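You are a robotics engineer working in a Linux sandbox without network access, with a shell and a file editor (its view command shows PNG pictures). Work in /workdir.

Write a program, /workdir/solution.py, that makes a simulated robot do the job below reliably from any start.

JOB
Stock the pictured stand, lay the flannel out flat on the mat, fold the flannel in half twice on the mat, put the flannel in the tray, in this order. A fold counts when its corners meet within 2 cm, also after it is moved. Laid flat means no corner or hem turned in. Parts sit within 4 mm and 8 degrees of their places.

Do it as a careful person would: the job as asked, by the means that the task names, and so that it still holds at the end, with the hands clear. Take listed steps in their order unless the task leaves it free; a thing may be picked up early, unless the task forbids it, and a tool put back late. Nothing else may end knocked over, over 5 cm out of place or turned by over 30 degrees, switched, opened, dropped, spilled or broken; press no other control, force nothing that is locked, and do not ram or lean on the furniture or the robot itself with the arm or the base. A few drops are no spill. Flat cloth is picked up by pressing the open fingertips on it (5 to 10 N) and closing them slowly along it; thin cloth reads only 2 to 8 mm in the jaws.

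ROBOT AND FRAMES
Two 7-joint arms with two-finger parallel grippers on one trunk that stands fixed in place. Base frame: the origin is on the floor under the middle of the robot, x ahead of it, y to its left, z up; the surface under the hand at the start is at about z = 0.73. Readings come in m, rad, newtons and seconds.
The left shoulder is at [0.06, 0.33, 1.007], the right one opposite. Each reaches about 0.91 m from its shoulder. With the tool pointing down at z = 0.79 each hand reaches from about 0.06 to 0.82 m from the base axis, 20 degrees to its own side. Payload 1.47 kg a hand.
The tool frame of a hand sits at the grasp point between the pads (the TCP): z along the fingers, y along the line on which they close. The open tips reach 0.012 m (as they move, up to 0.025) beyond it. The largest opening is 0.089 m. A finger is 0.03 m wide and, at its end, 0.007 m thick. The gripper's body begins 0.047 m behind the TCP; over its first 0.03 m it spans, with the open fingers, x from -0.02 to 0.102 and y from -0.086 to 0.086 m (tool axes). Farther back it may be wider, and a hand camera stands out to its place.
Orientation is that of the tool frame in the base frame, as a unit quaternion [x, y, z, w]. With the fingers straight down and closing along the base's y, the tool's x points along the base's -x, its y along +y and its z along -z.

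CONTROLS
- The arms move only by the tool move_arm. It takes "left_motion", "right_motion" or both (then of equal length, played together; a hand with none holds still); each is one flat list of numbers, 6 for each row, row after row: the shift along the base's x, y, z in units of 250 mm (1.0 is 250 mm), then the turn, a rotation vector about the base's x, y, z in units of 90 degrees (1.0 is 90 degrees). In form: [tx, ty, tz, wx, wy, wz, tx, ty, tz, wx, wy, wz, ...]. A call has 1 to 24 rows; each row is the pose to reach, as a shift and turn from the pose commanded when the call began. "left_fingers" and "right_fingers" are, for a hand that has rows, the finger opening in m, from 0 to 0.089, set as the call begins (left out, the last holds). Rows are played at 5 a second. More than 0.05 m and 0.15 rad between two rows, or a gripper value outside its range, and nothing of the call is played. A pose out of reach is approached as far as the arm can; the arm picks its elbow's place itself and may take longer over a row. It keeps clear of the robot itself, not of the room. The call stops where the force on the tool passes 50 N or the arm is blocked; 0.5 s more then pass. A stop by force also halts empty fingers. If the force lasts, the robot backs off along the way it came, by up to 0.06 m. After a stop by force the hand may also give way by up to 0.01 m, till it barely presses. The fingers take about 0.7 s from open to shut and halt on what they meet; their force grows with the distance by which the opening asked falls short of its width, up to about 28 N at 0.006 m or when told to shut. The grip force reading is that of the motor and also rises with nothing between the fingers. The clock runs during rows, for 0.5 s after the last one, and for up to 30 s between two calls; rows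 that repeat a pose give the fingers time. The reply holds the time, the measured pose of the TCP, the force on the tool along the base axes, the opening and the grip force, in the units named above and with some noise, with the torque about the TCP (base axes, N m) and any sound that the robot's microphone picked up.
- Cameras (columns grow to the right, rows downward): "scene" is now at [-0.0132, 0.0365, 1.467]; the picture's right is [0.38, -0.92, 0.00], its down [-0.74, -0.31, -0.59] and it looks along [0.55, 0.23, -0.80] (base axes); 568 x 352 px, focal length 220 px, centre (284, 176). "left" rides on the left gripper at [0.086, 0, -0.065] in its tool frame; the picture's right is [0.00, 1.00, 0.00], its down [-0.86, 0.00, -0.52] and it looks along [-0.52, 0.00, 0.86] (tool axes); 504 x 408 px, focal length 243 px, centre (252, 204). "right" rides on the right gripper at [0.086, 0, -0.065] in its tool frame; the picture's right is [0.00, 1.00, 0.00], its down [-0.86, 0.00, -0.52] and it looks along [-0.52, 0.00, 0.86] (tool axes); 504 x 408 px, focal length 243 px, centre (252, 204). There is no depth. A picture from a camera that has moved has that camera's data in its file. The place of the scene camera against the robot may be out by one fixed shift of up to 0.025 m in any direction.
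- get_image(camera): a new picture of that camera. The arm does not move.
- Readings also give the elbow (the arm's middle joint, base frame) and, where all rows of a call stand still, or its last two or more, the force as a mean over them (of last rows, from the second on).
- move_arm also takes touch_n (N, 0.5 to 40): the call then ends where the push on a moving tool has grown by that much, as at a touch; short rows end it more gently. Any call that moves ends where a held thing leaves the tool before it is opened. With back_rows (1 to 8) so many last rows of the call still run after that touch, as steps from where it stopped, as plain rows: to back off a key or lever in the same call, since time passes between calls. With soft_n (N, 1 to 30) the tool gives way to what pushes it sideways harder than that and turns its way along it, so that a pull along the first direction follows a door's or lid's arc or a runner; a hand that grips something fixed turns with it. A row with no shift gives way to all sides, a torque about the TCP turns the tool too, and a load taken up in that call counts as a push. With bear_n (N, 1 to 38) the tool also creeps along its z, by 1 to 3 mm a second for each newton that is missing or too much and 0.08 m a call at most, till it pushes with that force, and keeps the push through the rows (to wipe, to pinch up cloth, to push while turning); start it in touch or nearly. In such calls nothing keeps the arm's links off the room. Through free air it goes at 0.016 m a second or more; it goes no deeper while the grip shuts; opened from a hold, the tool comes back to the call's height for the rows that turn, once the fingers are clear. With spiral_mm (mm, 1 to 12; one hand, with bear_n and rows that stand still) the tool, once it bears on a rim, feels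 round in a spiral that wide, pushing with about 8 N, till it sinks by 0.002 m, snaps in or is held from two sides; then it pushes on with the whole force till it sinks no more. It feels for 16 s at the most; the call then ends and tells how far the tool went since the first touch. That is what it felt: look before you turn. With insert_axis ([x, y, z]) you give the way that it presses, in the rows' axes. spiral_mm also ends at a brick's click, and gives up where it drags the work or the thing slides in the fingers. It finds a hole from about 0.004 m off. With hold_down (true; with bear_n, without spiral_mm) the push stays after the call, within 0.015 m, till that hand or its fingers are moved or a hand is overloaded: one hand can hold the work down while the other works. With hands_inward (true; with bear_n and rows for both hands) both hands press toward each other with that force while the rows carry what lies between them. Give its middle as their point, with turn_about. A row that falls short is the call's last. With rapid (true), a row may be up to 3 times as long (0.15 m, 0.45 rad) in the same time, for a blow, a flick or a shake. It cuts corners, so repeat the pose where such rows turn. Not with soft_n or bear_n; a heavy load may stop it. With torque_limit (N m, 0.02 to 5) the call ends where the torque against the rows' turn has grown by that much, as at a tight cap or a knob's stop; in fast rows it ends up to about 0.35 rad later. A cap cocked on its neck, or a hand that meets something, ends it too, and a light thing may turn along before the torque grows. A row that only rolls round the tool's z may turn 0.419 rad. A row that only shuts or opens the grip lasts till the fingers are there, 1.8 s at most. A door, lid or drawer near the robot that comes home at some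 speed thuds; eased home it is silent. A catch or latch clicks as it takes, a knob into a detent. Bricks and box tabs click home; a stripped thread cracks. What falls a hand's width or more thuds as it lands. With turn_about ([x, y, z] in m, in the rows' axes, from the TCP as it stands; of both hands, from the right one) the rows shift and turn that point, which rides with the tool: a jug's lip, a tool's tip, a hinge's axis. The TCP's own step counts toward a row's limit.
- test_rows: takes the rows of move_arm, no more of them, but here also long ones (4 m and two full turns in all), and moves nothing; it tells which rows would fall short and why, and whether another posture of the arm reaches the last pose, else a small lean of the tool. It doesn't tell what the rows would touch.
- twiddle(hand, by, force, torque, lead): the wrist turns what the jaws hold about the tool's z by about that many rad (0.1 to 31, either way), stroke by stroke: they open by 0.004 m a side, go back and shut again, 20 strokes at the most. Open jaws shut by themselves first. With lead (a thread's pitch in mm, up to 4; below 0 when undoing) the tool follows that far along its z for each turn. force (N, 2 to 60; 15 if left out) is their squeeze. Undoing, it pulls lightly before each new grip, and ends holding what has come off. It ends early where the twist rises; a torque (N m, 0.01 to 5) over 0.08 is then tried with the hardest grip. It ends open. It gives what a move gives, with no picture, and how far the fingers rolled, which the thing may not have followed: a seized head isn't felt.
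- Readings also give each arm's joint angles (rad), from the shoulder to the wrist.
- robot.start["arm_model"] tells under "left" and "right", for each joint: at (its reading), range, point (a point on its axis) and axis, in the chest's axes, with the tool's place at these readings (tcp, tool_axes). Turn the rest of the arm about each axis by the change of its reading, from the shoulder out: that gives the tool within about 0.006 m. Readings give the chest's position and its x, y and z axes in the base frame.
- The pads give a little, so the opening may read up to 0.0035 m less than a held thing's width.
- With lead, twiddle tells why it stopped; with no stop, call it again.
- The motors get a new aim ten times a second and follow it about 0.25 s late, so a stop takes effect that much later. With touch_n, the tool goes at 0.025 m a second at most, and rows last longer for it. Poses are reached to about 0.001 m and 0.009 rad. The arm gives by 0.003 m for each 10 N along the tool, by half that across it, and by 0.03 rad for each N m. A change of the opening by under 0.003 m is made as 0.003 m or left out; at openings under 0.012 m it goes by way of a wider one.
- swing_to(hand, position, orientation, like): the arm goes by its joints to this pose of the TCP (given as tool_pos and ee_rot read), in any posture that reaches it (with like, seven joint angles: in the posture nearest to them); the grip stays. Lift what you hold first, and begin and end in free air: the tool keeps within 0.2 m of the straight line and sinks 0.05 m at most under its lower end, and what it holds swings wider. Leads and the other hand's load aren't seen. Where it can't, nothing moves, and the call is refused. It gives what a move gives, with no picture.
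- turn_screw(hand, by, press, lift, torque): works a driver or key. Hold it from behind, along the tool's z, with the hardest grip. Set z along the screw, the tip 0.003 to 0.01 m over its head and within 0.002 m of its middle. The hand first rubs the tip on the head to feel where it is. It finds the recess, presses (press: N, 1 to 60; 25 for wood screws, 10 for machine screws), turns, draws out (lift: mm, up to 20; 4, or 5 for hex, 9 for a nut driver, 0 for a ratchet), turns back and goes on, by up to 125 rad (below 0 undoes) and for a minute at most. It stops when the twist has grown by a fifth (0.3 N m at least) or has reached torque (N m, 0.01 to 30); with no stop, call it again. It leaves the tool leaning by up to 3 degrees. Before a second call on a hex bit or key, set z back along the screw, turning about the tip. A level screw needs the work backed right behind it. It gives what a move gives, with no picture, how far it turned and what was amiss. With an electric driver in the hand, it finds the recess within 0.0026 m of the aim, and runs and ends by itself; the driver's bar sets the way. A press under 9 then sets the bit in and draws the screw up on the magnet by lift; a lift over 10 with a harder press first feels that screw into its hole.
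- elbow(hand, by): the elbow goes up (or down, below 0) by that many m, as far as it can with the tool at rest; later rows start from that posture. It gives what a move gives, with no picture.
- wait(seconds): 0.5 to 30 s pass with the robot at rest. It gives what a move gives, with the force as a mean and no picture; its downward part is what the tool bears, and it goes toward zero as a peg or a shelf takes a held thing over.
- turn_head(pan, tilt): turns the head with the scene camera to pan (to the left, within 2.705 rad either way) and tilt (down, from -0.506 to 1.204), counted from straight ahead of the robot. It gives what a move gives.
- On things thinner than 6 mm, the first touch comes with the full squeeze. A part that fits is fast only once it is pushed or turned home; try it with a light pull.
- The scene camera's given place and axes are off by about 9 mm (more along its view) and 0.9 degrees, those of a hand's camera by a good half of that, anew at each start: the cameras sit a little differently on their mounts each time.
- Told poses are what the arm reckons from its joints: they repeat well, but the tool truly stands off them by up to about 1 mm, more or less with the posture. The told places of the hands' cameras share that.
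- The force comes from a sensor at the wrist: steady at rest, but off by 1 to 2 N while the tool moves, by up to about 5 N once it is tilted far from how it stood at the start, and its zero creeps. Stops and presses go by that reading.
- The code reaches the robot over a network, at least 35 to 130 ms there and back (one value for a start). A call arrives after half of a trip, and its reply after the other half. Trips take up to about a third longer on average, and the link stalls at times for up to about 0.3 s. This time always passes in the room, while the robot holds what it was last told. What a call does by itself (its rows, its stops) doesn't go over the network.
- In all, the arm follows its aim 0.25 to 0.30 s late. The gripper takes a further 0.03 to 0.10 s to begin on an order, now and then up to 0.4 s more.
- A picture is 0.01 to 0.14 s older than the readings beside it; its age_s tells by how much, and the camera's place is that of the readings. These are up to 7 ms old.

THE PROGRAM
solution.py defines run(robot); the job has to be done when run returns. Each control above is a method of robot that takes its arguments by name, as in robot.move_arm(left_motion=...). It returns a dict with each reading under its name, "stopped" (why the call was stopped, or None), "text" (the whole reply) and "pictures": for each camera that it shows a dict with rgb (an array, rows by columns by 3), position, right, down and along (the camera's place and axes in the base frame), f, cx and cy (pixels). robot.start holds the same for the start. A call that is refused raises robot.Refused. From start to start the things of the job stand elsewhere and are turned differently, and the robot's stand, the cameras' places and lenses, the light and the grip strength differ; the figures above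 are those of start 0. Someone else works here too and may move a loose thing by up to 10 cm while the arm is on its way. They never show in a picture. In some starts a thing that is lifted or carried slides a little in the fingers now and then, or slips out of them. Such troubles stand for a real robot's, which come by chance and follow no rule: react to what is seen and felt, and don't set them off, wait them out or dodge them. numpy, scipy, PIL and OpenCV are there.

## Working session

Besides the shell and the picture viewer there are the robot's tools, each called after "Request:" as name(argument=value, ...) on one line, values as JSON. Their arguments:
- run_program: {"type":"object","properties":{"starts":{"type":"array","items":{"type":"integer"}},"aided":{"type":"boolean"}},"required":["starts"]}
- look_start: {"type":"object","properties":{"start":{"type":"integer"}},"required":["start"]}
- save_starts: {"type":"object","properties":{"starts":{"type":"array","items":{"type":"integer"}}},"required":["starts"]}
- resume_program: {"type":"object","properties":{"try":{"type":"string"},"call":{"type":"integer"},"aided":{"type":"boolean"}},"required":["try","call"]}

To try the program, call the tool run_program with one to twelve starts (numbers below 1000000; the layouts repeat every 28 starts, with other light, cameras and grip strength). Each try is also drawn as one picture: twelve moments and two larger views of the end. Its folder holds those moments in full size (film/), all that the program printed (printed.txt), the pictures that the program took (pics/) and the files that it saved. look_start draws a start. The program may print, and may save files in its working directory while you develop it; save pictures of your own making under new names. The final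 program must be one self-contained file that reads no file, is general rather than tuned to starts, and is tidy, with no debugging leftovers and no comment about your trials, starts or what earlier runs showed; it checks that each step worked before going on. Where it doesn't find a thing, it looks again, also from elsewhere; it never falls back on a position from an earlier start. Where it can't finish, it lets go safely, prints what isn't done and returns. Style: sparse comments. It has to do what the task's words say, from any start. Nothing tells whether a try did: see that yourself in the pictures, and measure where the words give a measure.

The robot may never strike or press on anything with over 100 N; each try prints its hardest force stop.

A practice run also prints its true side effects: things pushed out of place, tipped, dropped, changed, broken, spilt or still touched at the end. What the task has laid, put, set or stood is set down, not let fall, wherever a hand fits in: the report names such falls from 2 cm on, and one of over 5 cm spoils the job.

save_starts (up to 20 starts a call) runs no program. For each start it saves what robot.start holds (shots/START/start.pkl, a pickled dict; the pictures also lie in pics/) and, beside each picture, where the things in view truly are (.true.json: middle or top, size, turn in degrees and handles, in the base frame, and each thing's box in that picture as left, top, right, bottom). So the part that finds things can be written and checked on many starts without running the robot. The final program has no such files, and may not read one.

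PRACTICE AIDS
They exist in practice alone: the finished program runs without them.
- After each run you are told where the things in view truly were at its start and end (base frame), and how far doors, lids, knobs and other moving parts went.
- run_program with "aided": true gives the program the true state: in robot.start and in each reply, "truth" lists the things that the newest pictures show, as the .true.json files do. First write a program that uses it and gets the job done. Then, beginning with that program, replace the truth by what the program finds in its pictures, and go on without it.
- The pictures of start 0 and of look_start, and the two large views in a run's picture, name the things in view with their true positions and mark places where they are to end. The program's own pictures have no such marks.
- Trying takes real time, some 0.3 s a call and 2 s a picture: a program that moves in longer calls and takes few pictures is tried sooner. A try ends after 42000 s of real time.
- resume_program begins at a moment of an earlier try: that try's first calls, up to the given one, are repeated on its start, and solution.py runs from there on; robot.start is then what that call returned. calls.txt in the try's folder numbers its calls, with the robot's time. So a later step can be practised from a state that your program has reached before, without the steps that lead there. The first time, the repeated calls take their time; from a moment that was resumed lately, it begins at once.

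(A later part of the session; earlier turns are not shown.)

View /workdir/view/a.png

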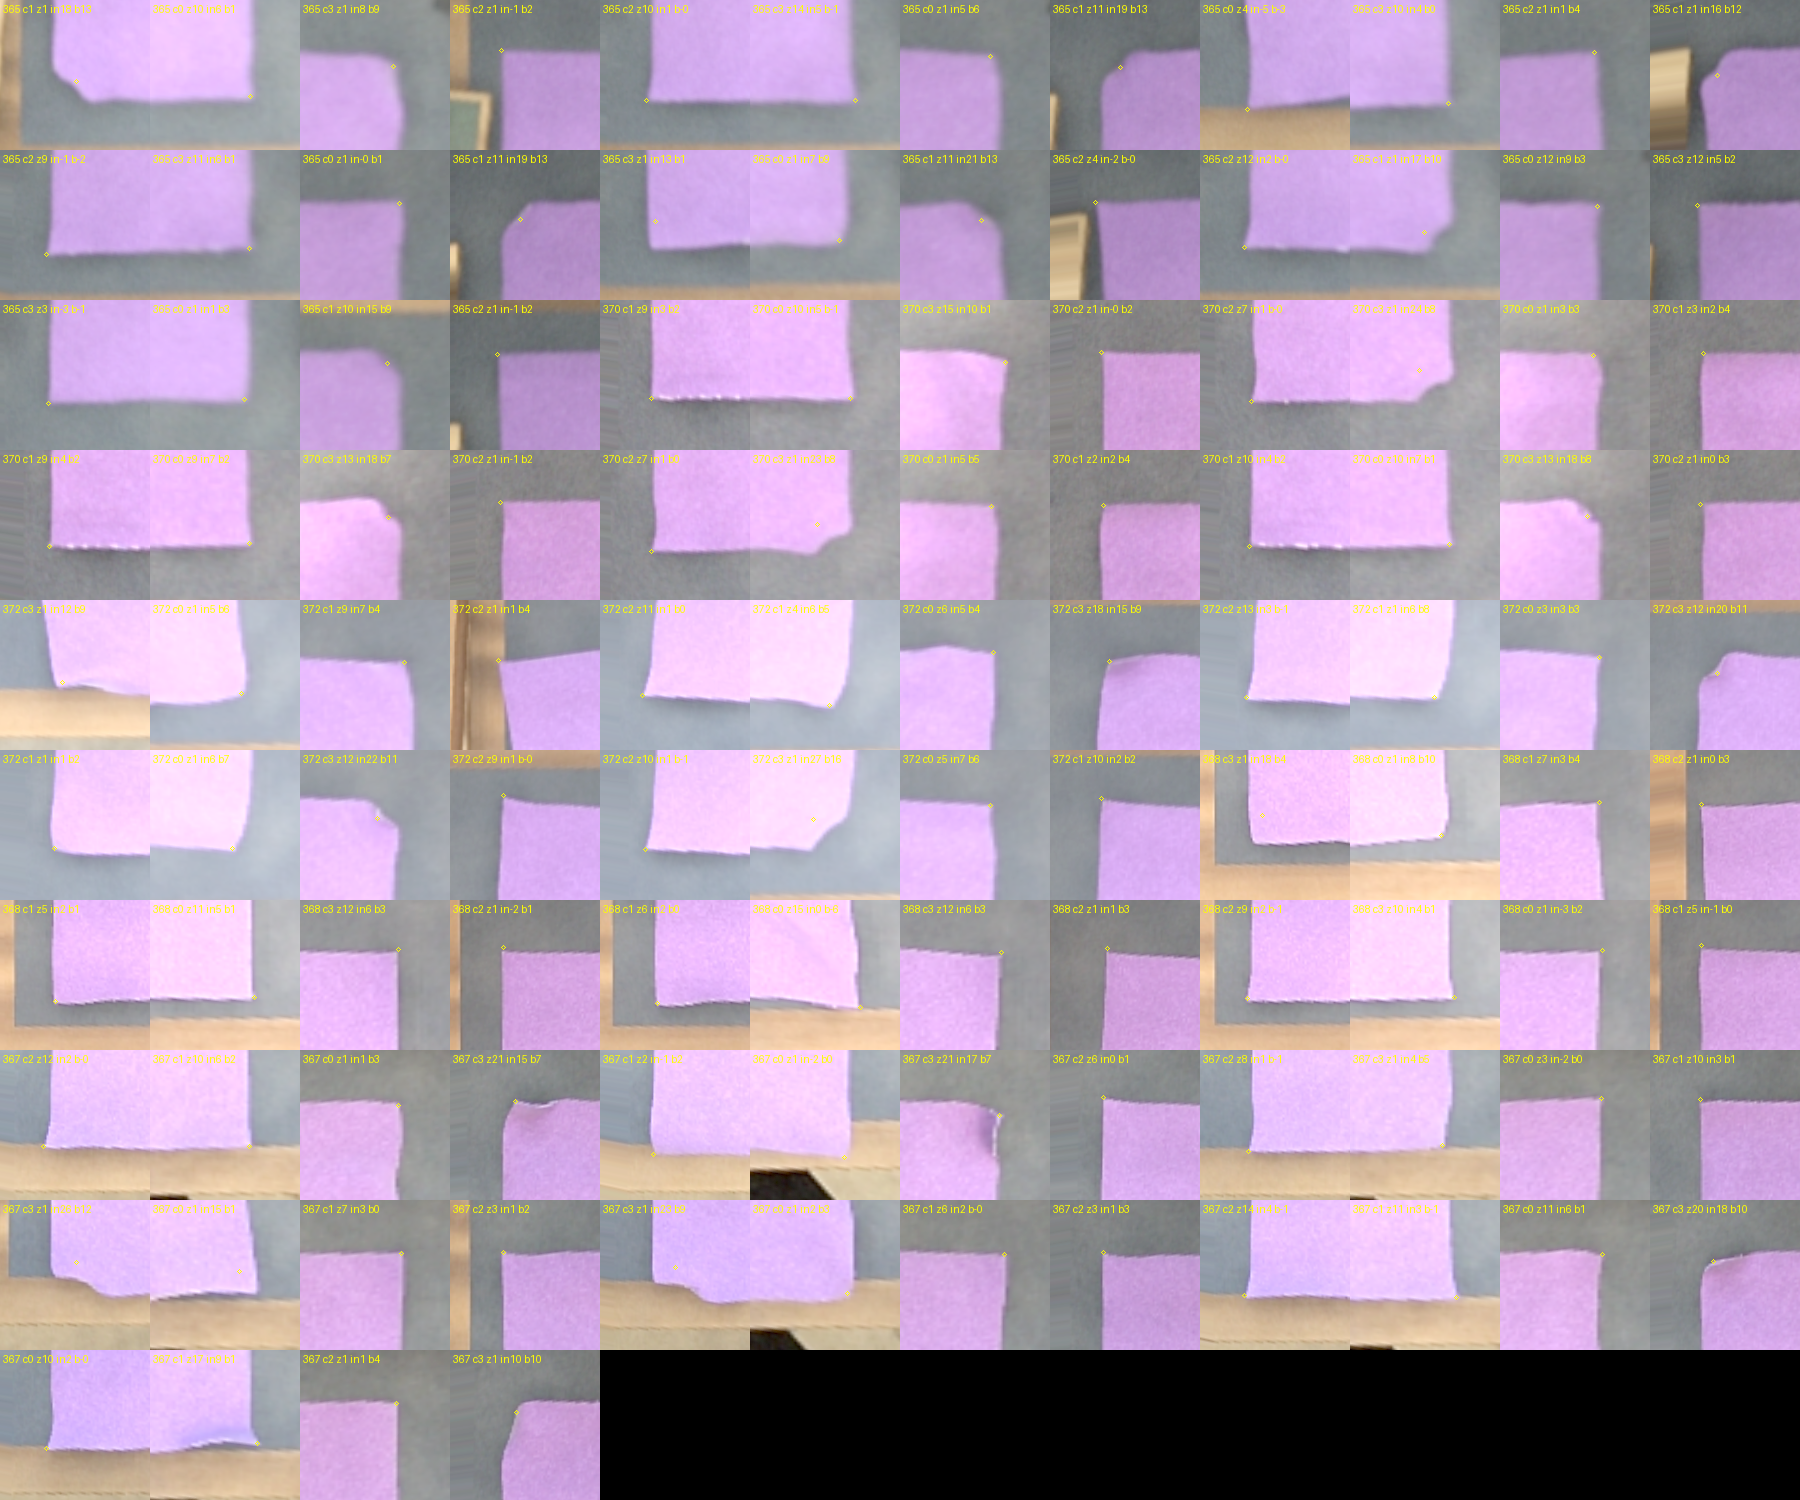

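```bash
cd /workdir; grep -n -A26 'def take_layers' runs/055_start364/solution.py; grep -n '^LAYERS' runs/055_start364/solution.py; cat dev/t_mock.py; sed -n 1,286p src/10_core.py
```

```text
1810:    def take_layers(self, crease, hems):
1811-        """Pinches two layers at their open hems. Lifting their crease raises a ridge in both; nearly shut fingers run down it to the hems."""
1812-        rig, hand, along = self.rig, hems.hand, unit(hems.held - crease.held)
1813-
1814-        def astride(distance, height, lean):
1815-            return Pose.by_point(vec(crease.held + distance * along, TABLE + height), hems.yaw, -lean * along)
1816-
1817-        def raised(lean):
1818-            return Pose.by_point(vec(crease.held, TABLE + 0.058), crease.yaw, lean * along)
1819-
1820-        rig.go(hand, astride(0.08, 0.085, 0.5), fingers=hems.bite.gap)
1821-        rig.go(crease.hand, raised(0.15), step=0.008, rest=1)
1822-        dbg_look(self, "lift", [hand])
1823-        rig.go(hand, astride(0.056, 0.055, 0.5), astride(0.048, 0.032, 0.5), step=0.01, rest=1)
1824-        rig.stay(hand, 3, fingers=hems.bite.gathered)
1825-        dbg_look(self, "die", [hand])
1826-        rig.move({hand: [astride(norm(hems.held - crease.held) - 0.011, 0.01, 0.26)], crease.hand: [raised(0)]}, step=0.008, rest=2)
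1827-        dbg_look(self, "end", [hand])
1828-        rig.stay(hand, 1, fingers=0)
1829-        dbg_look(self, "shut", [hand])
1830-        dbg("pinch", True, [hand], [rig.gap(hand)])
1831-        self.holding[hand] = hems
1832-        return self.holds() and 0.0032 < rig.gap(hand) < 0.009
1833-
1834-    def take_both(self, pair, outline):
1835-        """Pinches with both hands, if the flannel still lies as outlined. Returns whether both hold it."""
1836-        self.bench.park("left")
1617:LAYERS = Bite(0.03, 0.017, 0.05, 0.01, 0, 0, 0, 0, 0.004)
"""Runs the cloth steps on a kinematic mock robot that draws a purple polygon."""
import sys; sys.path.insert(0,'/workdir/dev')
from t_plan import *
class Mock:
    class Refused(Exception): pass
    def __init__(s):
        s.p={'left':Pose((.36,.52,.95),-1.8),'right':Pose((.33,-.17,.95),-1.6)}; s.g={h:OPEN for h in HANDS}; s.t=0; s.poly=None; s.cloth=.0042; s.log=[]; s.start=s.state()
    def state(s,f=0):
        r={'t':s.t,'stopped':None,'text':'every row is in reach'}
        for h in HANDS:
            w=s.p[h].yaw-azimuth(h,s.p[h].p)+PI
            r.update({h+'_tool_pos':s.p[h].p,h+'_ee_rot':s.p[h].rot.as_quat(),h+'_wrist_force':[0,0,f],h+'_finger_gap':s.g[h],h+'_joint angles':[0,0,0,0,0,0,w if h=='left' else -w],h+'_elbow':SHOULDER[h]})
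        return r
    def move_arm(s,**k):
        for h in HANDS:
            if h+'_motion' in k:
                rows=np.reshape(k[h+'_motion'],(-1,6)); assert len(rows)<=24
                d=np.diff(np.vstack([np.zeros(6),rows]),axis=0); assert norm(d[:,:3]).max()*.25<=.0501,d
                s.p[h]=Pose.of(s.p[h].p+.25*rows[-1,:3],Rot.from_rotvec(rows[-1,3:]*PI/2)*s.p[h].rot,s.p[h].yaw+rows[-1,5]*PI/2); n=len(rows)
                if h+'_fingers' in k: s.g[h]=max(k[h+'_fingers'],s.cloth)
                s.log.append((h,s.p[h].point([0,0,.0255]).round(3),s.g[h]))
        s.t+=n*.2+.6
        return s.state(k.get('bear_n',0))
    def test_rows(s,**k): return s.state()
    def get_image(s,camera):
        P=s.p[camera]; ax=P.rot.as_matrix()@CAMERA_AXES
        pic=dict(rgb=np.full((408,504,3),90,np.uint8),position=P.point(CAMERA_MOUNT),right=ax[:,0],down=ax[:,1],along=ax[:,2],f=243,cx=252,cy=204)
        v=View(pic,np.zeros(6)); pl=v.on_plane(np.indices((408,504))[::-1].transpose(1,2,0),.732)[...,:2]
        m=np.all([(pl-a)@left_of(b-a)>0 for a,b in zip(s.poly,np.roll(s.poly,-1,0))],0); pic['rgb'][m]=(140,80,170)
        return {'pictures':{camera:pic}}
def folder_on(s):
    b=cleared(s); m=Mock(); b.rig=Rig(m); b.lowest=TABLE+.13; Clearer.find_tray=lambda self: self.bench[TRAY]
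    return Folder(b),m
if __name__=='__main__':
    f,m=folder_on(int(sys.argv[1])); mat=f.bench[MAT].p[:2]; tray=f.bench[TRAY]
    def go(name,poly,check=None):
        m.poly=poly; f.place=poly.mean(0); o=f.look(); t=m.t; c=time.time()
        ok=check and getattr(f,check)(o); r=getattr(f,name)(o); f.let_go(); builtins.print(name,ok,r,'%.0f s, %.1f cpu'%(m.t-t,time.time()-c))
    go('spread',Box(mat,0.1,.3,.25).box); go('draw',Box(mat-[0,.2],0.1,.2,.15).box)
    go('first_fold',Box(mat,0,.335,.335).box,'is_flat'); go('second_fold',Box(mat,0,.335,.17).box,'is_strip')
    go('even_out',Box(mat-[.05,.05],0,.17,.17).box,'is_packet'); go('stow',Box(mat-[.05,.05],0,.17,.17).box)
    go('spread',Box(tray.p[:2],tray_heading(tray),.17,.17).box,'is_stowed')
    for z,xy in ((.02,(.2,.1)),(.02,tray.p[:2]),(.3,(.4,.2))):
        f.rig.go('right',Pose.by_point(vec(xy,TABLE+z),-1.6),fingers=0); f.holding={'right':Pinch.across('right',vec(xy),vec(0,1),vec(1,0),HEM,0)}; m.log=[]; f.let_go(); builtins.print([l[1].tolist() for l in m.log if l[0]=='right'])
"""Stocks the polishing stand, then spreads the flannel, folds it twice and lays it in the tray."""
import contextlib
import copy
import itertools
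from collections import namedtuple
from functools import cached_property, lru_cache

import cv2
import numpy as np
from scipy import ndimage
from scipy.optimize import least_squares
from scipy.spatial import cKDTree
from scipy.spatial.transform import Rotation as Rot

PI = np.pi
UP = np.array([0.0, 0.0, 1.0])
TABLE = 0.73
BOARD_TOP = TABLE + 0.01
TRAY_FLOOR = TABLE + 0.004
SIDE = 0.335
OPEN = 0.089
HANDS = ("left", "right")
SHOULDER = {"left": np.array([0.06, 0.33, 1.007]), "right": np.array([0.06, -0.33, 1.007])}
CAMERA_MOUNT = np.array([0.086, 0.0, -0.065])
CAMERA_AXES = np.array([[0, 1, 0], [-0.855, 0, -0.519], [-0.519, 0, 0.855]]).T
POINTING_DOWN = Rot.from_quat([0, 1, 0, 0])


class Trouble(Exception):
    """A step could not be done."""


def vec(*parts):
    return np.hstack(parts).astype(float)


def norm(v):
    return np.linalg.norm(v, axis=-1)


def unit(v):
    return np.asarray(v, float) / max(np.linalg.norm(v), 1e-9)


def heading(angle):
    return np.array([np.cos(angle), np.sin(angle)])


def angle_of(v):
    return np.arctan2(v[1], v[0])


def left_of(v):
    return np.array([-v[1], v[0]])


def wrap(angle, about=0.0, period=2 * PI):
    return (angle - about + period / 2) % period - period / 2 + about


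def turned(yaw):
    return Rot.from_rotvec(yaw * UP)


def rises(values, low, high):
    return np.clip((values - low) / (high - low), 0, 1)


def grid(*axes):
    return np.array(list(itertools.product(*axes)), float)


# ---------------------------------------------------------------- the hands

def tip_reach(gap):
    """How far the fingertips stand beyond the TCP; they swing on an arc."""
    return float(np.interp(gap, [0, 0.02, 0.035, 0.05, 0.07, OPEN], [0.0255, 0.0257, 0.025, 0.0235, 0.019, 0.012]))


def finger_points(gap, side, reach):
    return np.vstack([grid((-0.015, 0, 0.015), side * (gap / 2 + vec(0, 0.007 + 0.45 * back)), [reach - back])
                      for back in np.linspace(0, reach + 0.047, 7)])


@lru_cache(maxsize=None)
def hand_points(gap, shut_to):
    """Points all over a hand whose fingers close from one opening to another."""
    body = grid(np.linspace(-0.02, 0.02, 3), np.linspace(-0.086, 0.086, 9), (-0.047, -0.077))
    camera = grid(np.linspace(0.04, 0.102, 4), np.linspace(-0.03, 0.03, 4), (-0.047, -0.09))
    wrist = np.array([vec((0.052 if z < 0.2 else 0.06) * heading(a), -z) for a in np.arange(12) * PI / 6 for z in np.arange(0.09, 0.42, 0.04)])
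    return np.vstack([body, camera, wrist] + [finger_points(gap, side, tip_reach(shut_to)) for side in (-1, 1)])


class Pose:
    """A tool pose: place, yaw (not wrapped) and lean (the level way in which the fingers point, in rad)."""

    def __init__(self, p, yaw, lean=(0.0, 0.0)):
        self.p, self.yaw, self.lean = np.array(p, float), float(yaw), np.array(lean, float)

    @staticmethod
    def of(p, rot, near_yaw):
        z = rot.apply(UP)
        lean = unit(z[:2]) * np.arctan2(norm(z[:2]), -z[2])
        x = (Pose.tilt(lean).inv() * rot).apply([1, 0, 0])
        return Pose(p, wrap(angle_of(-x), near_yaw), lean)

    @staticmethod
    def tilt(lean):
        return Rot.from_rotvec([lean[1], -lean[0], 0.0])

    @staticmethod
    def by_point(place, yaw, lean=(0.0, 0.0), point=(0.0, 0.0, 0.0255)):
        """The pose that brings a point of the tool (the shut fingertips, if none is named) to a place."""
        pose = Pose(place, yaw, lean)
        return pose.moved(-pose.rot.apply(point))

    @cached_property
    def rot(self):
        return Pose.tilt(self.lean) * turned(self.yaw) * POINTING_DOWN

    def point(self, local):
        return self.p + self.rot.apply(local)

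    def moved(self, shift):
        return Pose(self.p + shift, self.yaw, self.lean)

    def at_height(self, z):
        return Pose(vec(self.p[:2], z), self.yaw, self.lean)

    def backed(self, distance):
        return Pose(self.point(-distance * UP), self.yaw, self.lean)

    def toward(self, other, share):
        return Pose(self.p + share * (other.p - self.p), self.yaw + share * (other.yaw - self.yaw),
                    self.lean + share * (other.lean - self.lean))


def azimuth(hand, p):
    return angle_of(np.asarray(p)[:2] - SHOULDER[hand][:2])


def wrist_slack(hand, pose):
    """How far the last joint is from its end stop, in rad; the stop is where the camera faces the shoulder."""
    turn = pose.yaw - azimuth(hand, pose.point([0, 0, -0.25]))
    return min(-0.09 - turn, turn + 6.19)


def reach_slack(hand, pose):
    """How much farther the arm could stretch, in m."""
    axis = pose.rot.apply(UP)
    flange = pose.p - 0.247 * axis - SHOULDER[hand]
    across = flange - axis * (flange @ axis)
    return 0.64 - norm(flange - 0.076 * unit(across))


def within_reach(hand, pose):
    return wrist_slack(hand, pose) > 0.3 and reach_slack(hand, pose) > 0.005


def other_hand(hand):
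    return HANDS[hand == "left"]


def apart(first, second):
    """The room between the two hands at these poses."""
    a, b = (pose.point(hand_points(0.05, 0)) for pose in (first, second))
    return cKDTree(a).query(b)[0].min()


def viewpoint(target, height, yaw, slant=0.0):
    """The pose whose camera is height above the target and sees it clear of the fingers, slant off the plumb line."""
    ahead = heading(yaw)
    eye = vec(np.asarray(target)[:2] - ahead * height * np.tan(slant), TABLE + height)
    return Pose.by_point(eye, yaw, ahead * (slant - 0.3), CAMERA_MOUNT)


class Rig:
    """The robot, with the poses last commanded and the corrections of the hand cameras' mounts."""

    def __init__(self, robot):
        self.robot, self.now, self.sounds = robot, robot.start, ""
        self.aim = {hand: self.pose(hand) for hand in HANDS}
        self.mount = {hand: np.zeros(6) for hand in HANDS}

    def pose(self, hand):
        p, wrist = np.array(self.now[hand + "_tool_pos"]), self.now[hand + "_joint angles"][6]
        near_yaw = azimuth(hand, p) - PI + (wrist if hand == "left" else -wrist)
        return Pose.of(p, Rot.from_quat(self.now[hand + "_ee_rot"]), near_yaw)

    def force(self, hand):
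        return np.array(self.now.get(hand + "_mean force", self.now[hand + "_wrist_force"]))

    def gap(self, hand):
        return self.now[hand + "_finger_gap"]

    def bumped(self):
        return "leant on" in self.now["text"] or "was blocked" in self.now["text"]

    def rows(self, hand, poses):
        start = self.aim[hand]
        back = start.rot.inv()
        return [float(x) for q in poses for x in vec((q.p - start.p) / 0.25, (q.rot * back).as_rotvec() / (PI / 2))]

    def play(self, tracks, fingers=None, **options):
        """Plays a pose a row for each hand. Returns whether all rows ran to their end."""
        count = len(next(iter(tracks.values())))
        for first in range(0, count, 24):
            part = {hand: track[first:first + 24] for hand, track in tracks.items()}
            call = {hand + "_motion": self.rows(hand, poses) for hand, poses in part.items()}
            if fingers is not None and first == 0:
                call.update({hand + "_fingers": float(np.clip(fingers, 0, OPEN)) for hand in part})
            self.now = self.robot.move_arm(**call, **options)
            self.sounds += "".join(text for text in self.now["text"].splitlines() if text.startswith("heard"))
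            whole = not self.now["stopped"] and "out of reach" not in self.now["text"]
            for hand, poses in part.items():
                rested = len(poses) > 1 and poses[-1] is poses[-2] and norm(self.force(hand)) < 2.5
                self.aim[hand] = poses[-1] if whole and not options and not rested else self.pose(hand)
            if not whole:
                return False
        return True

    def tracks(self, routes, step, rest):
        """Cuts routes (waypoints for each hand, None to stay) into rows of at most step metres."""
        tracks = {hand: [self.aim[hand]] for hand in routes}
        for goals in zip(*routes.values()):
            legs = [(track[-1], goal or track[-1]) for track, goal in zip(tracks.values(), goals)]
            size = max(max(norm(b.p - a.p) / step, np.hypot(b.yaw - a.yaw, norm(b.lean - a.lean)) / 0.13) for a, b in legs)
            count = max(1, int(np.ceil(size)))
            for track, (a, b) in zip(tracks.values(), legs):
                track += [a.toward(b, (k + 1) / count) for k in range(count)]
        return {hand: track[1:] + track[-1:] * rest for hand, track in tracks.items()}

    def move(self, routes, step=0.04, fingers=None, rest=0, **options):
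        return self.play(self.tracks(routes, step, rest), fingers, **options)

    def go(self, hand, *route, **options):
        return self.move({hand: route}, **options)

    def stay(self, hands, rows=1, fingers=None, **options):
        hands = [hands] if isinstance(hands, str) else hands
        return self.play({hand: [self.aim[hand]] * rows for hand in hands}, fingers, **options)

    def settle(self, hand, pose, step=0.02):
        """Goes to a pose and works off what the arm misses it by."""
        for _ in range(3):
            if not self.go(hand, pose, step=step, rest=2):
                return False
            there = self.pose(hand)
            if norm(there.p - pose.p) < 0.0004 and (there.rot * pose.rot.inv()).magnitude() < 0.005:
                break
        return True

    def can_play(self, routes):
        """Asks the robot whether the arms could follow these routes."""
        tracks = self.tracks(routes, 0.2, 0)
        count = len(next(iter(tracks.values())))
        picks = np.unique(np.linspace(0, count - 1, min(count, 24)).round().astype(int))
        reply = self.robot.test_rows(**{hand + "_motion": self.rows(hand, [track[k] for k in picks])
                                        for hand, track in tracks.items()})
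        return "every row is in reach" in reply["text"]

    def swing(self, hand, pose):
        """Goes to a pose in free air by the joints, ending with the elbow up."""
        sign, bearing = (-1 if hand == "left" else 1), azimuth(hand, pose.p)
        like = [sign * bearing, 0.0, 0.0, 1.8, 0.0, 1.3, -sign * (pose.yaw - bearing + PI)]
        try:
            self.now = self.robot.swing_to(hand=hand, position=pose.p.tolist(), orientation=pose.rot.as_quat().tolist(),
                                           like=[float(angle) for angle in like])
        except self.robot.Refused:
            return False
        self.aim[hand] = pose
        return self.stay(hand, 2)

    def raise_elbow(self, hand):
        """Gets an elbow that has sunk toward the other arm out of its way."""
        aside = left_of(heading(azimuth(hand, self.aim[hand].p))) @ (self.now[hand + "_elbow"] - SHOULDER[hand])[:2]
        if aside * np.sign(SHOULDER[hand][1]) < -0.05:
            with contextlib.suppress(self.robot.Refused):
                self.now = self.robot.elbow(hand=hand, by=0.1)
            dbg("elbow", hand, aside, self.now[hand + "_elbow"], self.now[hand + "_joint angles"])

    def look(self, hand):
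        picture = self.robot.get_image(camera=hand)["pictures"][hand]
        return View(picture, self.mount[hand], self.gap(hand))
```

```bash
cd /workdir; cat src/28_bench.py src/45_room.py
```

```text
# ---------------------------------------------------------------- the work bench

class Bench:
    """What is known to stand on the table, and moves that keep clear of it."""

    def __init__(self, rig):
        self.rig, self.things, self.bumps = rig, {}, 0
        self.wall, self.lowest = np.inf, TABLE

    def __getitem__(self, shape):
        return self.things[shape]

    def note(self, thing):
        self.things[thing.shape] = thing
        return thing

    def room(self, points, skip=(), floor=TABLE + 0.001):
        """How far points keep from all things but those skipped, beyond the berth that each needs."""
        rooms = [thing.distance(points).min() - shape.berth for shape, thing in self.things.items() if shape not in skip and shape is not MAT]
        sill = 0.055 * (points[:, 2] > TABLE + 0.3)
        return min(rooms + [points[:, 2].min() - floor, self.wall - (points[:, 1] + sill).max()])

    def hand_room(self, pose, gap=OPEN, shut_to=None, **options):
        return self.room(pose.point(hand_points(round(gap, 3), round(gap if shut_to is None else shut_to, 3))), **options)

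    def support(self, place):
        return BOARD_TOP if self[BOARD].inset(place)[0] > 0 else TRAY_FLOOR if self[TRAY].inset(place)[0] > 0 else TABLE

    def route(self, hand, goal, load=None):
        """The lowest clear way up, over and down to a goal; load is a held thing in the tool's frame."""
        start, gap, skip = self.rig.aim[hand], self.rig.gap(hand), [load.shape] if load else []
        points = np.vstack([hand_points(round(gap, 2), 0)] + ([load.hull()] if load else []))
        middle, other = start.toward(goal, 0.5), self.rig.aim[other_hand(hand)]
        inner = Pose(vec(0.38, np.clip(middle.p[1], -0.1, 0.55), 0), middle.yaw)
        aside = [Pose(pose.p + 0.14 * unit((pose.p - other.p) * [1, 1, 0]), pose.yaw) for pose in (start, goal)]
        berth = min(0.04, apart(start, other), apart(goal, other)) - 0.008
        for via in ([], [inner], aside):
            for z in np.arange(max(TABLE + 0.04, self.lowest), TABLE + 0.3, 0.01):
                way = [pose.at_height(max(z, pose.p[2])) for pose in [start] + via + [goal]]
                steps = [a.toward(b, share) for a, b in zip(way, way[1:]) for share in np.linspace(0, 1, 9)]
                if all(self.room(pose.point(points), skip) > (0.006 if load else 0.015) for pose in steps):
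                    if all(apart(pose, other) > berth for pose in steps):
                        return way + [goal]
                    break
        return [start.at_height(max(start.p[2], TABLE + 0.2)), goal.at_height(max(goal.p[2], TABLE + 0.2)), goal]

    def travel(self, hand, goal, load=None, fingers=None):
        """Takes a hand to a goal; where the arm's posture is in the way, it swings into a new one up in the air."""
        rig, route = self.rig, self.route(hand, goal, load)
        if not rig.can_play({hand: route}):
            here = rig.aim[hand]
            above = [pose.at_height(max(pose.p[2], TABLE + 0.18)) for pose in (here, goal)]
            inner = Pose(vec(0.4, np.clip(goal.p[1], -0.1, 0.55), TABLE + 0.2), goal.yaw)
            rig.go(hand, above[0])
            if not rig.swing(hand, inner) or not rig.can_play({hand: self.route(hand, goal, load)}):
                return False
            route = self.route(hand, goal, load)
        arrived = rig.go(hand, *route, step=0.03 if load else 0.045, fingers=fingers, rest=2)
        if not arrived and rig.bumped():
            self.back_off(hand)
        return arrived

    def back_off(self, hand):
        """Frees an arm that has met something: toward the open middle of the table and upright."""
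        self.bumps += 1
        here = self.rig.pose(hand)
        away = vec(0.05 * unit(vec(0.42, 0.25) - here.p[:2]), 0.01)
        self.rig.go(hand, Pose(here.p + away, here.yaw, here.lean / 2), step=0.01, rest=2)
        if self.bumps > 4:
            raise Trouble("an arm keeps meeting something")

    def park(self, hand):
        pose = Pose((0.36, 0.52, TABLE + 0.22), -1.8) if hand == "left" else Pose((0.33, -0.17, TABLE + 0.22), -1.6)
        if norm(self.rig.aim[hand].p - pose.p) > 0.02:
            self.travel(hand, pose)

    def unwind(self, hand):
        """Brings an arm whose shoulder has wound up back into its plain posture."""
        if abs(self.rig.now[hand + "_joint angles"][2]) > 1.1:
            pose = Pose((0.43, 0.38 if hand == "left" else -0.17, TABLE + 0.24), -1.7)
            dbg("unwind", hand, self.rig.now[hand + "_joint angles"])
            if self.travel(hand, pose):
                self.rig.swing(hand, pose)
            dbg("unwound", hand, self.rig.now[hand + "_joint angles"])

    def view_of(self, hand, target, height, yaw, slant):
        """A picture of a spot, from the wanted side or the nearest one that is free and in reach."""
        for turn, more in sorted(grid(np.arange(-3, 3.1, 0.3), (0, 0.2, 0.4)), key=lambda pair: abs(pair[0]) + 2 * pair[1]):
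            pose = viewpoint(target, height, yaw + turn, slant + more)
            if within_reach(hand, pose) and self.hand_room(pose) > 0.015 and self.travel(hand, pose, fingers=OPEN):
                break
        return self.rig.look(hand)

    def find(self, search, views, hand, place, sure=0.35):
        """Notes what a search of the pictures finds; while that is doubtful, the hand looks again from other sides."""
        for attempt in range(4):
            thing = search(views)
            if thing.score > sure:
                return self.note(thing)
            views = views + [self.view_of(hand, place + 0.07 * heading(2 * attempt + k), 0.4, -0.5 - attempt - k, 0.2) for k in (0, 1.5)]
        raise Trouble(f"the {thing.shape.name} was not found")

    def survey(self):
        """Looks round with both hands, calibrates their cameras and finds everything."""
        rig, pictures = self.rig, {hand: [] for hand in HANDS}
        tours = {"left": [((0.56, 0.56), -0.3, 0.25), ((0.36, 0.58), -0.3, 0.1), ((0.46, 0.6), -1.6, 0.15),
                          ((0.39, 0.58), -3.0, 0.2), ((0.46, 0.6), -4.4, 0.3)],
                 "right": [((0.58, 0.14), 0.15, 0.5), ((0.42, -0.04), -0.3, 0.2), ((0.42, -0.1), -1.6, 0.1),
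                           ((0.36, -0.05), -3.0, 0.2), ((0.44, 0.16), -4.4, 0.45)]}
        rig.move({hand: [rig.aim[hand].at_height(max(rig.aim[hand].p[2], TABLE + 0.28))] for hand in HANDS}, fingers=OPEN)
        for stops in zip(*tours.values()):
            rig.move({hand: [viewpoint(target, 0.37, yaw, slant)] for hand, (target, yaw, slant) in zip(tours, stops)}, rest=2)
            for hand in HANDS:
                pictures[hand].append(rig.look(hand).picture)
        rig.move({"left": [Pose((0.4, 0.56, 1.0), -3.0)], "right": [Pose((0.3, -0.22, 1.0), -3.0)]})
        views = {}
        for hand, middle in (("left", (0.45, 0.5)), ("right", (0.45, 0.0))):
            rig.mount[hand] = calibrate(pictures[hand], middle)
            views[hand] = [View(picture, rig.mount[hand]) for picture in pictures[hand]]
        both = views["left"] + views["right"]
        self.find(find_leaflet, both, "left", vec(0.55, 0.2), 0.2)
        self.find(find_mat, both, "left", vec(0.47, 0.2))
        for shape, hand, place, yaws in ((BOARD, "left", vec(0.45, 0.55), np.arange(-0.5, 0.5, 0.03)),
                                         (TRAY, "right", vec(0.45, -0.08), np.arange(0, PI / 2, 0.04))):
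            self.find(lambda seen: find_level(shape, seen, place, yaws), views[hand], hand, place)
        self.wall = find_wall(views["left"], self[BOARD])
        self.note(find_stand(views["left"], self[BOARD].p + [0.04, 0, 0], 0.66))
        for shape in PARTS:
            self.note(find_part(shape, views["left"], self[BOARD].p, 0.62))



# ---------------------------------------------------------------- making room on the mat

def footprint(thing):
    return thing.point(grid(np.linspace(-1, 1, 9), np.linspace(-1, 1, 9), [0]) * thing.shape.size / 2)


def shifted(thing, shift, turn):
    return Thing(thing.shape, thing.p + vec(shift, 0), turned(turn) * thing.rot)


def tray_heading(tray):
    """The one of the tray's two ways along which the wrists can lay the flannel in."""
    return wrap(tray.yaw, -0.25, PI / 2)


class Clearer:
    """Slides the tray and the leaflet off the mat, by less than would put them out of place."""
    MOST_SHIFT = 0.042

    def __init__(self, bench):
        self.bench, self.rig = bench, bench.rig

    def find_tray(self):
        bench, place = self.bench, self.bench[TRAY].p
        for attempt in range(4):
            views = [bench.view_of("right", place, 0.33 + 0.03 * attempt, yaw - attempt, 0.15) for yaw in (-1.6, -0.5)[:1 + (attempt > 0)]]
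            tray = find_level(TRAY, views, place, np.arange(0, PI / 2, 0.04))
            dbg("tray", tray.score, against_truth(tray))
            if tray.score > 0.4 and norm(tray.p - place) < 0.04:
                return bench.note(tray)
            place = tray.p if tray.score > 0.3 else place
        return bench[TRAY]

    def check_leaflet(self, goal):
        bench, front = self.bench, goal.point([-0.12, 0, 0])[:2]
        bench.park("right")
        leaflet = find_leaflet([bench.view_of("left", front + [0, y], 0.34, -PI / 2, 0.1) for y in (-0.08, 0.08)], goal)
        dbg("leaflet", leaflet.score, against_truth(leaflet), leaflet.p, leaflet.yaw, "goal", goal.p, goal.yaw)
        if leaflet.score > 0.2:
            bench.note(leaflet)

    def tray_goal(self, tray):
        """Where the tray is least in the way and well turned; None if it is good enough where it is."""
        def cost(place):
            hull = footprint(place)
            crowding = max(0, self.bench[MAT].inset(hull).max()) + max(0, 0.01 - self.bench[LEAFLET].distance(hull).min())
            return crowding + 0.2 * max(0, abs(tray_heading(place) + 0.25) - 0.4)

        goals = [(shifted(tray, (0, -shift), turn), 0.1 * shift + 0.01 * abs(turn))
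                 for shift, turn in grid(np.linspace(0, self.MOST_SHIFT, 5), np.linspace(-0.4, 0.4, 17))]
        goal = min(goals, key=lambda option: cost(option[0]) + option[1])[0]
        return goal if cost(goal) < cost(tray) - 0.012 else None

    def slide_tray(self, tray, goal):
        """Takes the tray by its rim and slides it."""
        rig, bench, options = self.rig, self.bench, []
        for side, flip in grid(np.arange(4) * PI / 2, (-PI / 2, PI / 2)):
            rim = vec(heading(side) * (TRAY.size[0] / 2 - 0.003), -0.001)
            yaw = wrap(tray.yaw + side + flip, azimuth("right", tray.point(rim)) - PI)
            poses = [Pose.by_point(place.point(rim), yaw + wrap(place.yaw - tray.yaw)) for place in (tray, goal)]
            if all(within_reach("right", pose) and bench.hand_room(pose, 0.04, 0, skip=[TRAY]) > 0 for pose in poses):
                options.append((heading(tray.yaw + side) @ [0.3, 1] + 0.1 * abs(yaw - rig.aim["right"].yaw), poses))
        if not options:
            return
        start, end = min(options, key=lambda option: option[0])[1]
        if not bench.travel("right", start.moved(0.04 * UP), fingers=0.035):
            return
        seen = fit(tray, [rig.look("right")], (6, 4, 3, 2), LEVEL)
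        dbg("tray again", seen.score, seen.p - tray.p, "goal", goal.p - tray.p, goal.yaw - tray.yaw)
        if seen.score > 0.3 and norm(seen.p - tray.p) < 0.008 and rig.go("right", start, step=0.005, rest=1, touch_n=6):
            rig.stay("right", 2, fingers=0.014)
            rig.stay("right", 2, fingers=0)
            dbg("tray grip", rig.gap("right"), rig.force("right"))
            if rig.gap("right") > 0.001:
                rig.go("right", end, step=0.004, rest=2, touch_n=15)
            dbg("tray slid", rig.gap("right"), rig.force("right"), rig.pose("right").p - end.p)
            rig.stay("right", 3, fingers=0.03)
        rig.go("right", rig.pose("right").moved(0.05 * UP), step=0.02, rest=1)

    def pusher(self, hand, start, end):
        """Poses before and after a push on the leaflet's front in which only the fingertips touch it."""
        bench, way = self.bench, heading(self.bench[LEAFLET].yaw)
        body = hand_points(0.0, 0.0)[hand_points(0.0, 0.0)[:, 2] < -0.03]
        for lean, turn in sorted(grid((0.2, 0.35, 0.5), np.arange(-1.6, 1.7, 0.4)), key=lambda pair: pair[0] + 0.2 * abs(pair[1])):
            yaw = wrap(angle_of(way) + turn, azimuth(hand, start) - PI)
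            tips = vec(way, 0) * (0.015 * abs(np.cos(turn)) + 0.007 * abs(np.sin(turn)))
            before, touching, after = (Pose.by_point(place - tips, yaw, lean * way) for place in (start - vec(0.02 * way, 0), start, end))
            if within_reach(hand, before) and within_reach(hand, after) and bench.room(touching.point(body)) > 0:
                return before, after
        return None

    def push_leaflet(self):
        """Pushes the leaflet back and square with the fingertips of both hands, low on its front."""
        rig, bench, leaflet = self.rig, self.bench, self.bench[LEAFLET]
        if bench[MAT].inset(footprint(leaflet)).max() < 0.003:
            return
        turn = np.clip(-leaflet.yaw, -0.3, 0.3)
        goal = shifted(leaflet, 0.034 * heading(leaflet.yaw + turn / 2), turn)
        pushes = {hand: self.pusher(hand, *(place.point([-0.0855, side, -0.1025]) for place in (leaflet, goal)))
                  for hand, side in zip(HANDS, (0.13, -0.13))}
        dbg("pushes", [push and (push[0].p, push[0].yaw, push[0].lean) for push in pushes.values()])
        if all(pushes.values()) and all(bench.travel(hand, pushes[hand][0], fingers=0) for hand in HANDS):
            rig.move({hand: [pushes[hand][1]] for hand in HANDS}, step=0.004, rest=1, touch_n=18)
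            dbg("pushed", rig.now["stopped"], rig.force("left"), rig.force("right"))
            rig.move({hand: [rig.aim[hand].moved([-0.03, 0, 0.08])] for hand in HANDS}, step=0.02)
            self.check_leaflet(goal)

    def run(self):
        self.bench.park("left")
        for _ in range(2):
            tray = self.find_tray()
            goal = self.tray_goal(tray)
            if goal is None:
                break
            self.slide_tray(tray, goal)
            after = self.find_tray()
            if norm(after.p - tray.p) > 0.004 or abs(wrap(after.yaw - tray.yaw, 0, PI / 2)) > 0.05:
                break
        self.push_leaflet()
```

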